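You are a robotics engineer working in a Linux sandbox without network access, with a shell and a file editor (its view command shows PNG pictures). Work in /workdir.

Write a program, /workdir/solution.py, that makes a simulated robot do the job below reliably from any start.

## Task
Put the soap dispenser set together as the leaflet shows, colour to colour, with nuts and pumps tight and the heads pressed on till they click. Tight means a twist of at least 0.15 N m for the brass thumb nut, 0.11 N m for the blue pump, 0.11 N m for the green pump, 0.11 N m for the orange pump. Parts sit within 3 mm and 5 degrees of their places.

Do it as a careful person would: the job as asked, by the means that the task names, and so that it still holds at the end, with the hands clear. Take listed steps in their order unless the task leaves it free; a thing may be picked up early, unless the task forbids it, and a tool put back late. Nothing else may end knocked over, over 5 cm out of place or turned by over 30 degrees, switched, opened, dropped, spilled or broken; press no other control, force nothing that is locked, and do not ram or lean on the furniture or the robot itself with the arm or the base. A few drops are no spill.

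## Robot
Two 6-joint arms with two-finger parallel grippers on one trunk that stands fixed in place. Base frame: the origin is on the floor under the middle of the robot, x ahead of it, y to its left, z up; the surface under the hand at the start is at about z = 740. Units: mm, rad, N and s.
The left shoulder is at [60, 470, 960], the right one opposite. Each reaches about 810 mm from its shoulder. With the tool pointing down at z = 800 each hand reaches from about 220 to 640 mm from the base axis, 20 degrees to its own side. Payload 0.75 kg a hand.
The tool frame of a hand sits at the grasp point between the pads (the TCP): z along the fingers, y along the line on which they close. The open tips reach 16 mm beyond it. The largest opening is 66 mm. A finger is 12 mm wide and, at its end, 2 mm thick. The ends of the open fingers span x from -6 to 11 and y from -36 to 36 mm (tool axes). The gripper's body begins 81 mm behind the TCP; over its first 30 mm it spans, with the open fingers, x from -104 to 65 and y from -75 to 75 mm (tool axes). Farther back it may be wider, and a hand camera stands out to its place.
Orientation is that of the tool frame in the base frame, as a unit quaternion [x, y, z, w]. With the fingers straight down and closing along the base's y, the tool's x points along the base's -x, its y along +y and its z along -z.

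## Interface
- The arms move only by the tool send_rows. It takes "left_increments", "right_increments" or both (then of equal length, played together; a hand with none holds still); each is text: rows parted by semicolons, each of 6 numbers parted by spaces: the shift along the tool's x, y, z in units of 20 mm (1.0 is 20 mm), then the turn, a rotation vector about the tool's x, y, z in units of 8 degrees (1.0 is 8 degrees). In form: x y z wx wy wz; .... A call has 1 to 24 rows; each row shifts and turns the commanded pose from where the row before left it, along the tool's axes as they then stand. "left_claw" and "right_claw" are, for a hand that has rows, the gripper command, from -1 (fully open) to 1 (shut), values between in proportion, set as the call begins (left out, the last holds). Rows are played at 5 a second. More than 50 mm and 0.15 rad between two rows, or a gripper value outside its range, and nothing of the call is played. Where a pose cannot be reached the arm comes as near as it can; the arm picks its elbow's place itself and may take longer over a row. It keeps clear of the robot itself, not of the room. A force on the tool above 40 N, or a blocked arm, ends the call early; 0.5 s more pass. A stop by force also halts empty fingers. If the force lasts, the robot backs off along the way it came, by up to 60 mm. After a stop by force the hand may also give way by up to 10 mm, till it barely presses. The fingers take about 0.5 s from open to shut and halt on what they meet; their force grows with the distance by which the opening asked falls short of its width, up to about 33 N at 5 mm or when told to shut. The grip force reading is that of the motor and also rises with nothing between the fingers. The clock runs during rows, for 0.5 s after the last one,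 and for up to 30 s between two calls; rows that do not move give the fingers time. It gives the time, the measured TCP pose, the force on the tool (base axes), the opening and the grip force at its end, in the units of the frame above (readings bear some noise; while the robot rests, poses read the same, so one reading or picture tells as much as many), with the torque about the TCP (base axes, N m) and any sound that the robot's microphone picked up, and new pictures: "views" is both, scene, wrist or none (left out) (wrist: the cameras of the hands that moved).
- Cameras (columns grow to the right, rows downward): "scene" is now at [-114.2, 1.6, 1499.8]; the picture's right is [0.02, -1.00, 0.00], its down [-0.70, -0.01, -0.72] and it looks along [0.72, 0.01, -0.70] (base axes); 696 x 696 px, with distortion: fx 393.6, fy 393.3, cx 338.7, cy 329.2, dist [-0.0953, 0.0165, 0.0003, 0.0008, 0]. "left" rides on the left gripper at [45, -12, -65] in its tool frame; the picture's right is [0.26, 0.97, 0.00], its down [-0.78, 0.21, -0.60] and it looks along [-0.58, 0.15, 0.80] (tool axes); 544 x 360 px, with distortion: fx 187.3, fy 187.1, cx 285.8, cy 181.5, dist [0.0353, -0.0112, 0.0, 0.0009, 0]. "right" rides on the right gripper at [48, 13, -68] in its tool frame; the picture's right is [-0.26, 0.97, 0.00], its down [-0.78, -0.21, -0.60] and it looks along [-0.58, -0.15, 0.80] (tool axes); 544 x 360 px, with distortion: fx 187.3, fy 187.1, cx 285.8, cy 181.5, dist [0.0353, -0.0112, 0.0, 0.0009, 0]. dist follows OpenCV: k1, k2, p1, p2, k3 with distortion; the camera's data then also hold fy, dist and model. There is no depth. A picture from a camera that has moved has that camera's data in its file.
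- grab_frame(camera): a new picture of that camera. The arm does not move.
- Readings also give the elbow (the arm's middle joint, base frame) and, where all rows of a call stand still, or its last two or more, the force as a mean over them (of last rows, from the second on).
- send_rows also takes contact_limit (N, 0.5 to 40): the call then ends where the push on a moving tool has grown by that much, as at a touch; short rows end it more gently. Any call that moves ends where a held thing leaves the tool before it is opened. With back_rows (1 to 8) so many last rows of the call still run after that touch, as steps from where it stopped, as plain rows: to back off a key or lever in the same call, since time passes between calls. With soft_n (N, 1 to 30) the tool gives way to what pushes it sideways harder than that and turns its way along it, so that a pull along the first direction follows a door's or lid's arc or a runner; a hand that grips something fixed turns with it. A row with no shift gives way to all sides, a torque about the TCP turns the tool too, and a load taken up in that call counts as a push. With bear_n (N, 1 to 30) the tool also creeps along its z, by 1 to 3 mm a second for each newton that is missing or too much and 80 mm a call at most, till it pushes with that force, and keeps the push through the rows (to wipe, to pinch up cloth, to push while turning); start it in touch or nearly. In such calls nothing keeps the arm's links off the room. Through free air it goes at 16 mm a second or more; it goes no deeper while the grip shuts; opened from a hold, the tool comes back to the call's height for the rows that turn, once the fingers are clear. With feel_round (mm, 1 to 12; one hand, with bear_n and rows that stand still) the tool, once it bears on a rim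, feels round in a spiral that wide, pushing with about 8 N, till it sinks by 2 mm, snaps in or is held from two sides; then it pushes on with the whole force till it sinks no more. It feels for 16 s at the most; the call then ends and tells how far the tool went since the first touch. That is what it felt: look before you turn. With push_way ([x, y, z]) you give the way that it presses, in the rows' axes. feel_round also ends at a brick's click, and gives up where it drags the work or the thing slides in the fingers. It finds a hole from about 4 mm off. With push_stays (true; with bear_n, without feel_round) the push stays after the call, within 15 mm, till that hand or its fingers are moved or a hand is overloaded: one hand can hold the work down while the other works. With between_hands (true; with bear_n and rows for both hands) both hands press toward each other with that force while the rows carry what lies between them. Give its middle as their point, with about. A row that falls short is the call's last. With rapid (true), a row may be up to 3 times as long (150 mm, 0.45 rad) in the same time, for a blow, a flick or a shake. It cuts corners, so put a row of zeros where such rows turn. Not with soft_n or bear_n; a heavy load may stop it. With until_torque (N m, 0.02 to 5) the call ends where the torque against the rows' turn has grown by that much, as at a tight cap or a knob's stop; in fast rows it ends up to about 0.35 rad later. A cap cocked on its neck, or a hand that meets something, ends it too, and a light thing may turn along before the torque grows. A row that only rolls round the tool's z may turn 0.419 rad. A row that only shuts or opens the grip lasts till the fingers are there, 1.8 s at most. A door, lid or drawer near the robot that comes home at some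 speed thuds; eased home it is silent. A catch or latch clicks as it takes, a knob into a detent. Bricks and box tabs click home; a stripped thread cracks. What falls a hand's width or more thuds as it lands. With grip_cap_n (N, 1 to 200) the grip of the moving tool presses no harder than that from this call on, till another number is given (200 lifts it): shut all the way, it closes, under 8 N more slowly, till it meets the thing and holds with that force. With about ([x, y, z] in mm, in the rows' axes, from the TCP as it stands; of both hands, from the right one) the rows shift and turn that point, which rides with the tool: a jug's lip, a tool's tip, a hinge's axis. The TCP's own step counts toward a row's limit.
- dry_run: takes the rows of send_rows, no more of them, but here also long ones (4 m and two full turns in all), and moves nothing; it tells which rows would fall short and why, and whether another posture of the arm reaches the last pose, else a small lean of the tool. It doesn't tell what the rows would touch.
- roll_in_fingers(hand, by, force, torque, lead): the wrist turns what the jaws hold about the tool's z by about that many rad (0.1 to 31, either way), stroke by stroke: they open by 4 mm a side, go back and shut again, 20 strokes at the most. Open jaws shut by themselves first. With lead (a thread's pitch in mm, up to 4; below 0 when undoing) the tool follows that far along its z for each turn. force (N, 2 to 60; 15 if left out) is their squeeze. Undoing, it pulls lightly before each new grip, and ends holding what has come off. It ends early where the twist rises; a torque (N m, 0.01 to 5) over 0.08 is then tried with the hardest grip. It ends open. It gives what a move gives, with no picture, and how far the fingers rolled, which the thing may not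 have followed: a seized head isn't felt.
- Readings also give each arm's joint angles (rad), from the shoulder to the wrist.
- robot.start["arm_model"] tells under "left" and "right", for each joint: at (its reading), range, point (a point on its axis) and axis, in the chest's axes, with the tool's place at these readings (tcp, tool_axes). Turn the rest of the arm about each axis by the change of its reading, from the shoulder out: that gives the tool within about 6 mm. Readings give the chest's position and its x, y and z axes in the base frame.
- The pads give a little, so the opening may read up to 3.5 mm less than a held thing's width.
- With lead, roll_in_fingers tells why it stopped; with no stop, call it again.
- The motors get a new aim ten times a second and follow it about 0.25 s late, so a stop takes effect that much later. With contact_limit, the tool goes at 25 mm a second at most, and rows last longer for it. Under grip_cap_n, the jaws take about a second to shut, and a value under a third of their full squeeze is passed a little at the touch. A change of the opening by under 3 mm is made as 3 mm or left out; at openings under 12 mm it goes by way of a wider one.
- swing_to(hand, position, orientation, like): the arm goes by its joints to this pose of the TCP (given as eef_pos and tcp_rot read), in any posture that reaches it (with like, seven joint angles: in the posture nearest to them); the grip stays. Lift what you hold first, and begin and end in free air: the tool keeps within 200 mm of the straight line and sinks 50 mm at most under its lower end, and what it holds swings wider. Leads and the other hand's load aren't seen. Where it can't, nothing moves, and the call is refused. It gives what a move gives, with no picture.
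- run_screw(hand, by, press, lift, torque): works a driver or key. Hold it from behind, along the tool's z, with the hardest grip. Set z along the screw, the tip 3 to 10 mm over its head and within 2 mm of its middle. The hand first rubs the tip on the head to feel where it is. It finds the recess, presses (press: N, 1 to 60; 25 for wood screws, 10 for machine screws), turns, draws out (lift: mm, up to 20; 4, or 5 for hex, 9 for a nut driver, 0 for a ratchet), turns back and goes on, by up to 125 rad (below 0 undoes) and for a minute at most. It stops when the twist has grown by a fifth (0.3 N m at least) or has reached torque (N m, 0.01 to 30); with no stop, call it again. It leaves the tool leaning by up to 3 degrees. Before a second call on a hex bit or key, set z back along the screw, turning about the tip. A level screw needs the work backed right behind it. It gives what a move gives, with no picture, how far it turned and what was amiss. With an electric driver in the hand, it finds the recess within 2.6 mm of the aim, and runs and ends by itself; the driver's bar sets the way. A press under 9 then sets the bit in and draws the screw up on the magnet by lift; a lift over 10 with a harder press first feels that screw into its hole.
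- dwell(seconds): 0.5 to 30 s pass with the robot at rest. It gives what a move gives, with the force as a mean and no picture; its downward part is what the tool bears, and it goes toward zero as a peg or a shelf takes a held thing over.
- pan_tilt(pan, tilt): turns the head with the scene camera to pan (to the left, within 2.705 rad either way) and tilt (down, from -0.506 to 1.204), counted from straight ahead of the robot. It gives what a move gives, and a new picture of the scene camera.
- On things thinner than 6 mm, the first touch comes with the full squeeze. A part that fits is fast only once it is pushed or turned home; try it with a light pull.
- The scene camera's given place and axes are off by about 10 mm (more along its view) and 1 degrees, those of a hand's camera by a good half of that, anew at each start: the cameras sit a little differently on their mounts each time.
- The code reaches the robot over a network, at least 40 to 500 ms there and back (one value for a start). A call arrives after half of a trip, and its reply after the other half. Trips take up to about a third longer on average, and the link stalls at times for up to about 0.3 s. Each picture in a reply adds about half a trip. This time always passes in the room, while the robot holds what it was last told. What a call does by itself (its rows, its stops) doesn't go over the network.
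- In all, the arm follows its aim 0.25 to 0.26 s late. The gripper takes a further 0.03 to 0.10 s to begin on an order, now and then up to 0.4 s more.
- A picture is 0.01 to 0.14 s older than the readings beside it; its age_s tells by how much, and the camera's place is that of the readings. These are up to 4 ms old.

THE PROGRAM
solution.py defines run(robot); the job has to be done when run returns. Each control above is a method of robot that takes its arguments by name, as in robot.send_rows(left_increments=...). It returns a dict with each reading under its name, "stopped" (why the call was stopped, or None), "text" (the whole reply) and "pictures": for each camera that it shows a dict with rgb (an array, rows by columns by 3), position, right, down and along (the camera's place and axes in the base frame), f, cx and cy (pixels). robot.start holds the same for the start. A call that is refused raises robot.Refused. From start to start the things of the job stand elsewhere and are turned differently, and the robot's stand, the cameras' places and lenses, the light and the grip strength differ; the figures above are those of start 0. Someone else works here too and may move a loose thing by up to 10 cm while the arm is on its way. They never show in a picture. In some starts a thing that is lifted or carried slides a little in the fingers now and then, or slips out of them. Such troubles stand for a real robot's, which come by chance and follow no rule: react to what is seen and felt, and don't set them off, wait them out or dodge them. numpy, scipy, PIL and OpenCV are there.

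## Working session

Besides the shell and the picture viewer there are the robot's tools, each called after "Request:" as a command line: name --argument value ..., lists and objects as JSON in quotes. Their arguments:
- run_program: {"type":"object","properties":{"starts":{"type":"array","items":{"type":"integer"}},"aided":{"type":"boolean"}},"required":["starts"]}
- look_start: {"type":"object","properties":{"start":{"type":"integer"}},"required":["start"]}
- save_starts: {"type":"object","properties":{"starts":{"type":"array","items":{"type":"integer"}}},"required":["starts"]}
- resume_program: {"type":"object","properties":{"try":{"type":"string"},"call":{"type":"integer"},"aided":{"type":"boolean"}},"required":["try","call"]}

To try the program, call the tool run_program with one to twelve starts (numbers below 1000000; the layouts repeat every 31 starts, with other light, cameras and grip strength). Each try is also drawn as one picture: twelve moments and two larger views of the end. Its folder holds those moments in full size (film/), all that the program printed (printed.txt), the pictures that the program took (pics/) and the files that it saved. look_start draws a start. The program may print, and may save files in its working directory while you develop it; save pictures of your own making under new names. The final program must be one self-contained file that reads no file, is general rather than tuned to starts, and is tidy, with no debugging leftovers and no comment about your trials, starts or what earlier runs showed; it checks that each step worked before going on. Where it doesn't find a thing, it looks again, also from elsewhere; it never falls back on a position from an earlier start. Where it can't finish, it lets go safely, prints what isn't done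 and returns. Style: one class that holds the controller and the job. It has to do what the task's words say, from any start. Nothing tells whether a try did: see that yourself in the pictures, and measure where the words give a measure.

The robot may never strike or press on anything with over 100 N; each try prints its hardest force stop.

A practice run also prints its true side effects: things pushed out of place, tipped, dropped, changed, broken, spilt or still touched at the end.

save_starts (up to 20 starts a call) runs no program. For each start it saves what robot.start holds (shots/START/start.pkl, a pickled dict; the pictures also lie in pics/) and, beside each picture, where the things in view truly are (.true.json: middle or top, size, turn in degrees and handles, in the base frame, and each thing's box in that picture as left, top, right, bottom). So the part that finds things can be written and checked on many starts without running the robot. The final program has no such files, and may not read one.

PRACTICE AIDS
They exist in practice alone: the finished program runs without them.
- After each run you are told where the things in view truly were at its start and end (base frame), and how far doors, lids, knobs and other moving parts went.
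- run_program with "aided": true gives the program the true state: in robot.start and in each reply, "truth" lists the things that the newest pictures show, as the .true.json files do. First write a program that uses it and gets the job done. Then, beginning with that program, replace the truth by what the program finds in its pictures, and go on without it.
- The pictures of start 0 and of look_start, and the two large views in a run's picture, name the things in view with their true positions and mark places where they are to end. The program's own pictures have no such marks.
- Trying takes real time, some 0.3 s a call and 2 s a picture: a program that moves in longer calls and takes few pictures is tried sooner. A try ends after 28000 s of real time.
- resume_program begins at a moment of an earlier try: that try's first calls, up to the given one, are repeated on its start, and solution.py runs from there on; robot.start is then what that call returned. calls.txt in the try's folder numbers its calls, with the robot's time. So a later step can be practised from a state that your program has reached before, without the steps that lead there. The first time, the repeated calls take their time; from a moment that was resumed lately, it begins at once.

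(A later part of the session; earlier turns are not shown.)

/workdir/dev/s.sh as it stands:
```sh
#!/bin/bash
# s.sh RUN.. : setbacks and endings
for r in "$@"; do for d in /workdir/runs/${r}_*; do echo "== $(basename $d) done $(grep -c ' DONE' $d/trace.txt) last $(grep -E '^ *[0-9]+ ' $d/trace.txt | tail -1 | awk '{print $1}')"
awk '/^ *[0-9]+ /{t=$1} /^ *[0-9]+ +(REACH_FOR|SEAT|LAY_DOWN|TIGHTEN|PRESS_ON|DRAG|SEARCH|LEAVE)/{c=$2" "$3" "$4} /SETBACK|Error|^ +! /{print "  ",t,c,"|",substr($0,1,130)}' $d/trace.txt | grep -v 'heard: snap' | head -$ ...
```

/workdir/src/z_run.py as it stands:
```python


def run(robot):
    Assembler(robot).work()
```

Request:
run_program --starts '[62,63,64,65,66,67,69,70]' --aided true

```text
start 62: the program ran to its end; ended at 2096 s after 1198 calls; force stops 0; side effects: none; picture: runs/052_start62/film.png
truly, at the start (base frame, mm): neck bar middle [389.0, 44.0, 759.0], turned -93.0 degrees; blue dispenser bottle middle [539.0, 517.0, 800.0], turned 118.0 degrees; green dispenser bottle middle [376.0, 280.0, 800.0], turned -103.0 degrees; orange dispenser bottle middle [583.0, 302.0, 800.0], turned 9.0 degrees; brass thumb nut middle [737.0, 486.0, 748.0], turned -136.0 degrees; brass thumb nut middle [388.0, 457.0, 748.0], turned 48.0 degrees; blue pump middle [567.0, -433.0, 754.0], turned -52.0 degrees; blue pump head middle [356.0, -324.0, 751.0], turned -108.0 degrees; green pump middle [696.0, -386.0, 754.0], turned 108.0 degrees; green pump head middle [579.0, -231.0, 751.0], turned -28.0 degrees; orange pump middle [716.0, -273.0, 754.0], turned 82.0 degrees; orange pump head middle [485.0, 55.0, 751.0], turned 49.0 degrees; peg board middle [521.0, -258.0, 752.0], turned -102.0 degrees; bar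 rest middle [389.0, 44.0, 748.0], turned -93.0 degrees; pump holder middle [656.0, -296.0, 794.0], turned -102.0 degrees; dispenser stand middle [568.0, 50.0, 803.0], turned -90.0 degrees
truly, at the end (base frame, mm): neck bar middle [542.0, 56.0, 850.0], turned -80.0 degrees; blue dispenser bottle middle [527.0, 138.0, 810.0], turned 100.0 degrees; green dispenser bottle middle [541.0, 55.0, 810.0], turned 100.0 degrees; orange dispenser bottle middle [555.0, -29.0, 810.0], turned -81.0 degrees; brass thumb nut middle [518.0, 195.0, 862.0], turned -175.0 degrees; brass thumb nut middle [564.0, -87.0, 862.0], turned -123.0 degrees; blue pump middle [527.0, 138.0, 826.0], turned 41.0 degrees; blue pump head middle [516.0, 136.0, 893.0], turned -79.0 degrees; green pump middle [541.0, 55.0, 826.0], turned 16.0 degrees; green pump head middle [530.0, 53.0, 894.0], turned -80.0 degrees; orange pump middle [555.0, -29.0, 826.0], turned -3.0 degrees; orange pump head middle [544.0, -31.0, 894.0], turned -80.0 degrees
12 done; real 2651

start 63: the program ran to its end; ended at 2500 s after 1459 calls; force stops 0; side effects: none; picture: runs/052_start63/film.png
truly, at the start (base frame, mm): neck bar middle [312.0, 213.0, 759.0], turned -93.0 degrees; blue dispenser bottle middle [466.0, 618.0, 800.0], turned -50.0 degrees; green dispenser bottle middle [600.0, 184.0, 800.0], turned -137.0 degrees; orange dispenser bottle middle [297.0, 453.0, 800.0], turned 111.0 degrees; brass thumb nut middle [384.0, 433.0, 748.0], turned -123.0 degrees; brass thumb nut middle [461.0, 496.0, 748.0], turned -165.0 degrees; blue pump middle [363.0, 79.0, 754.0], turned 106.0 degrees; blue pump head middle [579.0, 6.0, 751.0], turned -129.0 degrees; green pump middle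 [551.0, -62.0, 754.0], turned -143.0 degrees; green pump head middle [373.0, -166.0, 751.0], turned -20.0 degrees; orange pump middle [430.0, -138.0, 754.0], turned 173.0 degrees; orange pump head middle [363.0, -350.0, 751.0], turned 133.0 degrees; peg board middle [331.0, -99.0, 752.0], turned -93.0 degrees; dispenser stand middle [468.0, 100.0, 803.0], turned -90.0 degrees; pump holder middle [504.0, -235.0, 794.0], turned -92.0 degrees; bar rest middle [312.0, 213.0, 748.0], turned -93.0 degrees
truly, at the end (base frame, mm): neck bar middle [456.0, 112.0, 850.0], turned -95.0 degrees; blue dispenser bottle middle [463.0, 197.0, 810.0], turned -93.0 degrees; green dispenser bottle middle [455.0, 113.0, 810.0], turned -94.0 degrees; orange dispenser bottle middle [450.0, 29.0, 810.0], turned -93.0 degrees; brass thumb nut middle [444.0, -30.0, 862.0], turned -72.0 degrees; brass thumb nut middle [467.0, 256.0, 862.0], turned 81.0 degrees; blue pump middle [463.0, 197.0, 826.0], turned 39.0 degrees; blue pump head middle [452.0, 198.0, 893.0], turned -93.0 degrees; green pump middle [455.0, 113.0, 826.0], turned 15.0 degrees; green pump head middle [444.0, 114.0, 894.0], turned -94.0 degrees; orange pump middle [450.0, 29.0, 826.0], turned 79.0 degrees; orange pump head middle [438.0, 30.0, 893.0], turned -94.0 degrees; pump holder middle [484.0, -260.0, 794.0], turned -92.0 degrees
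12 done; real 2823

start 64: the program ran to its end; ended at 2064 s after 1046 calls; force stops 0; side effects: none; picture: runs/052_start64/film.png
truly, at the start (base frame, mm): neck bar middle [313.0, 50.0, 759.0], turned -90.0 degrees; blue dispenser bottle middle [396.0, 351.0, 800.0], turned 3.0 degrees; green dispenser bottle middle [271.0, 261.0, 800.0], turned -144.0 degrees; orange dispenser bottle middle [270.0, 388.0, 800.0], turned 152.0 degrees; brass thumb nut middle [453.0, 451.0, 748.0], turned -121.0 degrees; brass thumb nut middle [612.0, 96.0, 748.0], turned 17.0 degrees; blue pump middle [545.0, -73.0, 754.0], turned -104.0 degrees; blue pump head middle [264.0, -304.0, 751.0], turned -155.0 degrees; green pump middle [229.0, -151.0, 746.0], turned 72.0 degrees; green pump head middle [408.0, -236.0, 751.0], turned 3.0 degrees; orange pump middle [378.0, -113.0, 755.0], turned -130.0 degrees; orange pump head middle [386.0, 111.0, 751.0], turned -102.0 degrees; bar rest middle [313.0, 50.0, 748.0], turned -90.0 degrees; dispenser stand middle [468.0, 50.0, 803.0], turned -90.0 degrees; peg board middle [348.0, -260.0, 752.0], turned -90.0 degrees; pump holder middle [488.0, -270.0, 794.0], turned -90.0 degrees
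truly, at the end (base frame, mm): neck bar middle [460.0, 50.0, 850.0], turned -91.0 degrees; blue dispenser bottle middle [464.0, 134.0, 810.0], turned -92.0 degrees; green dispenser bottle middle [461.0, 49.0, 810.0], turned -91.0 degrees; orange dispenser bottle middle [459.0, -36.0, 810.0], turned -93.0 degrees; brass thumb nut middle [465.0, 192.0, 862.0], turned 173.0 degrees; brass thumb nut middle [458.0, -94.0, 862.0], turned 15.0 degrees; blue pump middle [464.0, 134.0, 826.0], turned -98.0 degrees; blue pump head middle [453.0, 134.0, 895.0], turned -91.0 degrees; green pump middle [461.0, 49.0, 826.0], turned -7.0 degrees; green pump head middle [449.0, 49.0, 893.0], turned -92.0 degrees; orange pump middle [459.0, -36.0, 826.0], turned -15.0 degrees; orange pump head middle [448.0, -36.0, 893.0], turned -92.0 degrees
12 done; real 2514

start 65: the program ran to its end; ended at 2092 s after 1059 calls; force stops 1, the hardest at 40 N; side effects: none; picture: runs/052_start65/film.png
truly, at the start (base frame, mm): neck bar middle [359.0, -2.0, 759.0], turned -85.0 degrees; blue dispenser bottle middle [385.0, 362.0, 800.0], turned 165.0 degrees; green dispenser bottle middle [291.0, 230.0, 800.0], turned -59.0 degrees; orange dispenser bottle middle [440.0, 453.0, 800.0], turned 100.0 degrees; brass thumb nut middle [561.0, 63.0, 748.0], turned -33.0 degrees; brass thumb nut middle [682.0, 298.0, 748.0], turned -1.0 degrees; blue pump middle [466.0, -445.0, 754.0], turned 159.0 degrees; blue pump head middle [312.0, -312.0, 751.0], turned 105.0 degrees; green pump middle [244.0, -137.0, 754.0], turned -105.0 degrees; green pump head middle [581.0, -299.0, 751.0], turned 99.0 degrees; orange pump middle [448.0, -371.0, 758.0], turned 114.0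 degrees; orange pump head middle [358.0, -211.0, 751.0], turned 98.0 degrees; bar rest middle [359.0, -2.0, 748.0], turned -85.0 degrees; dispenser stand middle [468.0, 0.0, 803.0], turned -90.0 degrees; peg board middle [347.0, -324.0, 752.0], turned -88.0 degrees; pump holder middle [489.0, -335.0, 794.0], turned -86.0 degrees
truly, at the end (base frame, mm): neck bar middle [461.0, 1.0, 850.0], turned -89.0 degrees; blue dispenser bottle middle [460.0, 88.0, 810.0], turned 92.0 degrees; green dispenser bottle middle [463.0, 2.0, 810.0], turned 91.0 degrees; orange dispenser bottle middle [464.0, -83.0, 810.0], turned -88.0 degrees; brass thumb nut middle [464.0, -141.0, 862.0], turned 80.0 degrees; brass thumb nut middle [460.0, 145.0, 862.0], turned -96.0 degrees; blue pump middle [460.0, 88.0, 826.0], turned -125.0 degrees; blue pump head middle [449.0, 87.0, 893.0], turned -88.0 degrees; green pump middle [463.0, 2.0, 826.0], turned 36.0 degrees; green pump head middle [451.0, 2.0, 893.0], turned -89.0 degrees; orange pump middle [464.0, -83.0, 826.0], turned 67.0 degrees; orange pump head middle [452.0, -84.0, 893.0], turned -88.0 degrees; pump holder middle [489.0, -335.0, 794.0], turned -86.0 degrees
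12 done; real 2516

start 66: the program ran to its end; ended at 2173 s after 1138 calls; force stops 0; side effects: none; picture: runs/052_start66/film.png
truly, at the start (base frame, mm): neck bar middle [344.0, 144.0, 759.0], turned -99.0 degrees; blue dispenser bottle middle [494.0, 442.0, 800.0], turned -137.0 degrees; green dispenser bottle middle [705.0, 491.0, 800.0], turned -24.0 degrees; orange dispenser bottle middle [356.0, 366.0, 800.0], turned -91.0 degrees; brass thumb nut middle [339.0, 460.0, 748.0], turned 77.0 degrees; brass thumb nut middle [478.0, 342.0, 748.0], turned 67.0 degrees; blue pump middle [703.0, -167.0, 754.0], turned 2.0 degrees; blue pump head middle [311.0, -130.0, 751.0], turned -20.0 degrees; green pump middle [668.0, -116.0, 753.0], turned -5.0 degrees; green pump head middle [313.0, -65.0, 751.0], turned 65.0 degrees; orange pump middle [441.0, 61.0, 754.0], turned 80.0 degrees; orange pump head middle [600.0, 20.0, 751.0], turned 48.0 degrees; bar rest middle [344.0, 144.0, 748.0], turned -99.0 degrees; peg board middle [398.0, -160.0, 752.0], turned -90.0 degrees; dispenser stand middle [518.0, 150.0, 803.0], turned -90.0 degrees; pump holder middle [589.0, -187.0, 794.0], turned -95.0 degrees
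truly, at the end (base frame, mm): neck bar middle [516.0, 148.0, 850.0], turned -90.0 degrees; blue dispenser bottle middle [516.0, 234.0, 810.0], turned -89.0 degrees; green dispenser bottle middle [516.0, 150.0, 810.0], turned -89.0 degrees; orange dispenser bottle middle [517.0, 64.0, 810.0], turned -89.0 degrees; brass thumb nut middle [516.0, 292.0, 862.0], turned -81.0 degrees; brass thumb nut middle [517.0, 6.0, 862.0], turned 80.0 degrees; blue pump middle [516.0, 234.0, 826.0], turned 16.0 degrees; blue pump head middle [504.0, 234.0, 894.0], turned -89.0 degrees; green pump middle [516.0, 150.0, 826.0], turned -28.0 degrees; green pump head middle [505.0, 150.0, 894.0], turned -89.0 degrees; orange pump middle [517.0, 64.0, 826.0], turned 58.0 degrees; orange pump head middle [506.0, 64.0, 893.0], turned -89.0 degrees
12 done; real 2625

start 67: the program ran to its end; ended at 2601 s after 1127 calls; force stops 0; side effects: none; picture: runs/052_start67/film.png
truly, at the start (base frame, mm): neck bar middle [302.0, 144.0, 759.0], turned -76.0 degrees; blue dispenser bottle middle [430.0, 313.0, 800.0], turned 101.0 degrees; green dispenser bottle middle [545.0, 374.0, 800.0], turned 24.0 degrees; orange dispenser bottle middle [317.0, 514.0, 800.0], turned 99.0 degrees; brass thumb nut middle [264.0, 363.0, 748.0], turned 23.0 degrees; brass thumb nut middle [583.0, 161.0, 748.0], turned 94.0 degrees; blue pump middle [590.0, -279.0, 754.0], turned -127.0 degrees; blue pump head middle [393.0, -432.0, 751.0], turned 65.0 degrees; green pump middle [547.0, -63.0, 754.0], turned -102.0 degrees; green pump head middle [276.0, -195.0, 751.0], turned -87.0 degrees; orange pump middle [415.0, -189.0, 757.0], turned 178.0 degrees; orange pump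 head middle [255.0, -310.0, 751.0], turned -101.0 degrees; dispenser stand middle [468.0, 50.0, 803.0], turned -90.0 degrees; peg board middle [348.0, -260.0, 752.0], turned -90.0 degrees; bar rest middle [302.0, 144.0, 748.0], turned -76.0 degrees; pump holder middle [482.0, -301.0, 794.0], turned -92.0 degrees
truly, at the end (base frame, mm): neck bar middle [459.0, 50.0, 850.0], turned -89.0 degrees; blue dispenser bottle middle [456.0, 137.0, 810.0], turned 89.0 degrees; green dispenser bottle middle [459.0, 52.0, 810.0], turned -89.0 degrees; orange dispenser bottle middle [460.0, -34.0, 810.0], turned -90.0 degrees; brass thumb nut middle [455.0, 194.0, 862.0], turned 129.0 degrees; brass thumb nut middle [462.0, -92.0, 862.0], turned -13.0 degrees; blue pump middle [456.0, 137.0, 826.0], turned -100.0 degrees; blue pump head middle [444.0, 136.0, 893.0], turned -89.0 degrees; green pump middle [459.0, 52.0, 826.0], turned -62.0 degrees; green pump head middle [447.0, 52.0, 893.0], turned -88.0 degrees; orange pump middle [460.0, -34.0, 826.0], turned 87.0 degrees; orange pump head middle [449.0, -34.0, 894.0], turned -90.0 degrees
12 done; real 2979

start 69: the program ran to its end; ended at 1924 s after 1008 calls; force stops 0; side effects: none; picture: runs/052_start69/film.png
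truly, at the start (base frame, mm): neck bar middle [306.0, 121.0, 759.0], turned -87.0 degrees; blue dispenser bottle middle [453.0, 447.0, 800.0], turned 136.0 degrees; green dispenser bottle middle [593.0, 78.0, 800.0], turned -62.0 degrees; orange dispenser bottle middle [355.0, 352.0, 800.0], turned -169.0 degrees; brass thumb nut middle [464.0, 348.0, 748.0], turned 1.0 degrees; brass thumb nut middle [619.0, 342.0, 748.0], turned -168.0 degrees; blue pump middle [532.0, -212.0, 754.0], turned -21.0 degrees; blue pump head middle [567.0, -298.0, 751.0], turned 28.0 degrees; green pump middle [478.0, -476.0, 754.0], turned -104.0 degrees; green pump head middle [300.0, -293.0, 763.0], turned -175.0 degrees; orange pump middle [598.0, -20.0, 754.0], turned 0.0 degrees; orange pump head middle [233.0, -28.0, 751.0], turned -170.0 degrees; peg board middle [306.0, -210.0, 752.0], turned -95.0 degrees; bar rest middle [306.0, 121.0, 748.0], turned -87.0 degrees; pump holder middle [466.0, -324.0, 794.0], turned -79.0 degrees; dispenser stand middle [468.0, 50.0, 803.0], turned -90.0 degrees
truly, at the end (base frame, mm): neck bar middle [463.0, 46.0, 850.0], turned -91.0 degrees; blue dispenser bottle middle [464.0, 131.0, 810.0], turned 86.0 degrees; green dispenser bottle middle [461.0, 47.0, 810.0], turned -92.0 degrees; orange dispenser bottle middle [460.0, -38.0, 810.0], turned 88.0 degrees; brass thumb nut middle [464.0, 190.0, 862.0], turned -42.0 degrees; brass thumb nut middle [459.0, -96.0, 862.0], turned 14.0 degrees; blue pump middle [464.0, 131.0, 826.0], turned -84.0 degrees; blue pump head middle [452.0, 132.0, 893.0], turned -91.0 degrees; green pump middle [461.0, 47.0, 826.0], turned -15.0 degrees; green pump head middle [449.0, 47.0, 893.0], turned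 -90.0 degrees; orange pump middle [460.0, -38.0, 826.0], turned 78.0 degrees; orange pump head middle [449.0, -38.0, 893.0], turned -93.0 degrees; pump holder middle [466.0, -324.0, 794.0], turned -79.0 degrees
12 done; real 2515

start 70: the program ran to its end; ended at 3114 s after 1528 calls; force stops 1, the hardest at 40 N; side effects: none; picture: runs/052_start70/film.png
truly, at the start (base frame, mm): neck bar middle [320.0, -66.0, 759.0], turned -88.0 degrees; blue dispenser bottle middle [540.0, 187.0, 800.0], turned -93.0 degrees; green dispenser bottle middle [392.0, 210.0, 800.0], turned 162.0 degrees; orange dispenser bottle middle [576.0, 284.0, 800.0], turned 78.0 degrees; brass thumb nut middle [379.0, 98.0, 748.0], turned 47.0 degrees; brass thumb nut middle [596.0, 46.0, 748.0], turned 101.0 degrees; blue pump middle [612.0, -200.0, 754.0], turned -146.0 degrees; blue pump head middle [299.0, -468.0, 751.0], turned 31.0 degrees; green pump middle [580.0, -267.0, 758.0], turned 51.0 degrees; orange pump middle [454.0, -380.0, 752.0], turned -158.0 degrees; orange pump head middle [551.0, -521.0, 751.0], turned -109.0 degrees; bar rest middle [320.0, -66.0, 748.0], turned -88.0 degrees; dispenser stand middle [518.0, -50.0, 803.0], turned -90.0 degrees; peg board middle [351.0, -351.0, 752.0], turned -106.0 degrees; pump holder middle [538.0, -370.0, 794.0], turned -90.0 degrees
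truly, at the end (base frame, mm): neck bar middle [508.0, -41.0, 850.0], turned -82.0 degrees; blue dispenser bottle middle [497.0, 44.0, 810.0], turned -82.0 degrees; green dispenser bottle middle [509.0, -40.0, 810.0], turned -83.0 degrees; orange dispenser bottle middle [520.0, -123.0, 810.0], turned 97.0 degrees; brass thumb nut middle [490.0, 102.0, 862.0], turned 11.0 degrees; brass thumb nut middle [528.0, -181.0, 862.0], turned 19.0 degrees; blue pump middle [497.0, 44.0, 826.0], turned 55.0 degrees; blue pump head middle [486.0, 43.0, 893.0], turned -82.0 degrees; green pump middle [509.0, -40.0, 826.0], turned -7.0 degrees; green pump head middle [498.0, -42.0, 893.0], turned -81.0 degrees; orange pump middle [520.0, -123.0, 826.0], turned 123.0 degrees; orange pump head middle [509.0, -125.0, 893.0], turned -82.0 degrees; pump holder middle [534.0, -392.0, 794.0], turned -88.0 degrees
12 done; real 3586
```

```bash
cd /workdir && N=12 dev/s.sh 052 2>&1 | cut -c1-220 | head -150
```

```text
== 052_start62 done 12 last 2093
   681 LEAVE left left | SETBACK the left nut doesn't seem to sit right
   797 REACH_FOR right nut | SETBACK the right arm stopped: stopped in row 15 (right hand): the held thing left the tool; the commanded pose is now the measure
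   1903 REACH_FOR green head | SETBACK the right arm can't follow its way
   2015 REACH_FOR orange head | SETBACK the right arm can't follow its way
   2032 REACH_FOR orange head | SETBACK the right arm can't follow its way
== 052_start63 done 12 last 2500
   373 REACH_FOR stand left | SETBACK the blue head can't be got at
   463 REACH_FOR stand left | SETBACK the blue head can't be got at
   588 REACH_FOR neck bar | SETBACK the left arm stopped: stopped in row 5 (left hand): the held thing left the tool; the commanded pose is now the measured o
   1540 REACH_FOR green pump | SETBACK the left arm stopped: stopped in row 24 (left hand): the held thing left the tool; the commanded pose is now the measured 
   2274 SEARCH orange bottle | SETBACK the orange bottle is not to be found
   2500 SEARCH blue bottle | SETBACK the blue bottle is not to be found
== 052_start64 done 12 last 2061
   247 REACH_FOR blue pump | SETBACK there is no room to take the blue pump that way
   267 REACH_FOR blue pump | SETBACK there is no room to take the blue pump that way
   1484 REACH_FOR orange pump | SETBACK there is no room to take the orange pump that way
   1866 REACH_FOR green head | SETBACK there is no room to take the green head that way
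   1885 REACH_FOR green head | SETBACK there is no room to take the green head that way
   1995 SEAT orange head | SETBACK the left arm has no free way
== 052_start65 done 12 last 2089
   1865 PRESS_ON blue head | SETBACK the left arm stopped: stopped in row 10 (left hand): the force on the tool passed its limit at 40 N (the readings are from
== 052_start66 done 12 last 2171
   1603 REACH_FOR green pump | SETBACK the left arm stopped: out of reach
== 052_start67 done 12 last 2596
   1655 REACH_FOR green pump | SETBACK there is no room to take the green pump that way
   2186 REACH_FOR blue head | SETBACK the blue head isn't as it was
   2543 REACH_FOR orange head | SETBACK the left arm can't follow its way
== 052_start69 done 12 last 1921
== 052_start70 done 12 last 3108
   286 REACH_FOR right nut | SETBACK the right nut isn't as it was
   353 REACH_FOR right nut | SETBACK there is no room to take the right nut that way
   365 REACH_FOR right nut | SETBACK the left arm stopped: stopped in row 3 (left hand): the force on the tool passed its limit at 40 N (the readings are from 
   381 REACH_FOR right nut | SETBACK there is no room to take the right nut that way
   528 LEAVE left orange | SETBACK the orange bottle doesn't seem to sit right
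   1734 REACH_FOR green pump | SETBACK the right arm can't follow its way
   2043 REACH_FOR green pump | SETBACK the fingers miss the green pump
   2248 REACH_FOR orange pump | SETBACK the orange pump isn't as it was
   2514 LEAVE right orange | SETBACK the orange pump doesn't seem to sit right
   2655 REACH_FOR blue head | SETBACK the right arm can't follow its way
   2870 SEAT green head | SETBACK the green head doesn't go in
```

```bash
cd /workdir && cat dev/s.sh && cat mk.py && wc src/*
```

```text
#!/bin/bash
# s.sh RUN.. : setbacks and endings
for r in "$@"; do for d in /workdir/runs/${r}_*; do echo "== $(basename $d) done $(grep -c ' DONE' $d/trace.txt) last $(grep -E '^ *[0-9]+ ' $d/trace.txt | tail -1 | awk '{print $1}')"
awk '/^ *[0-9]+ /{t=$1} /^ *[0-9]+ +(REACH_FOR|SEAT|LAY_DOWN|TIGHTEN|PRESS_ON|DRAG|SEARCH|LEAVE)/{c=$2" "$3" "$4} /SETBACK|Error|^ +! /{print "  ",t,c,"|",substr($0,1,130)}' $d/trace.txt | grep -v 'heard: snap' | head -${N:-8}; done; done
#!/usr/bin/env python3
"""mk.py [KEY=val ...] [from=RUN:tagpart] : builds the traced solution.py;  mk.py final : the plain one"""
import sys,glob,base64,zlib,re
src=''.join(open(f).read() for f in sorted(glob.glob('/workdir/src/[a-y]_*.py')))
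if sys.argv[1:]==['final']: open('/workdir/solution.py','w').write(src+open('/workdir/src/z_run.py').read()); sys.exit()
head='\n'; tail=''
for a in sys.argv[1:]:
    k,v=a.split('=',1)
    if k=='from':
        run,tag=v.split(':'); d=glob.glob('/workdir/runs/'+run+'*')[0]; f=sorted(glob.glob(d+'/state_*'+tag+'*.pkl'))[0]; t=float(f.split('state_')[1].split('_')[0])
        calls=[l.split() for l in open(d+'/calls.txt')]; n=[c[0] for c in calls if c[0].isdigit() and abs(float(c[1])-t)<.11]
        print('resume',d.split('/')[-1],'call',n,f.split('/')[-1]); head+='STATE=%r\n'%base64.b64encode(zlib.compress(open(f,'rb').read()))
    elif k=='with': tail+=open(v).read()
    else: head+='%s=%s\n'%(k,v)
open('/workdir/solution.py','w').write(src+head+open('/workdir/dev/trace.py').read()+tail)
   279   1447  10676 src/a_geom.py
   140   1106   7843 src/b_shapes.py
   294   2008  15220 src/c_vision.py
   138   1090   8150 src/c_wsearch.py
   383   2863  21145 src/d_plan.py
   258   1501  12866 src/e_motion.py
   198   1191  10777 src/f_survey.py
   373   2087  19075 src/g_handling.py
   205    968   9653 src/h_job.py
     4      3     46 src/z_run.py
  2272  14264 115451 total
```

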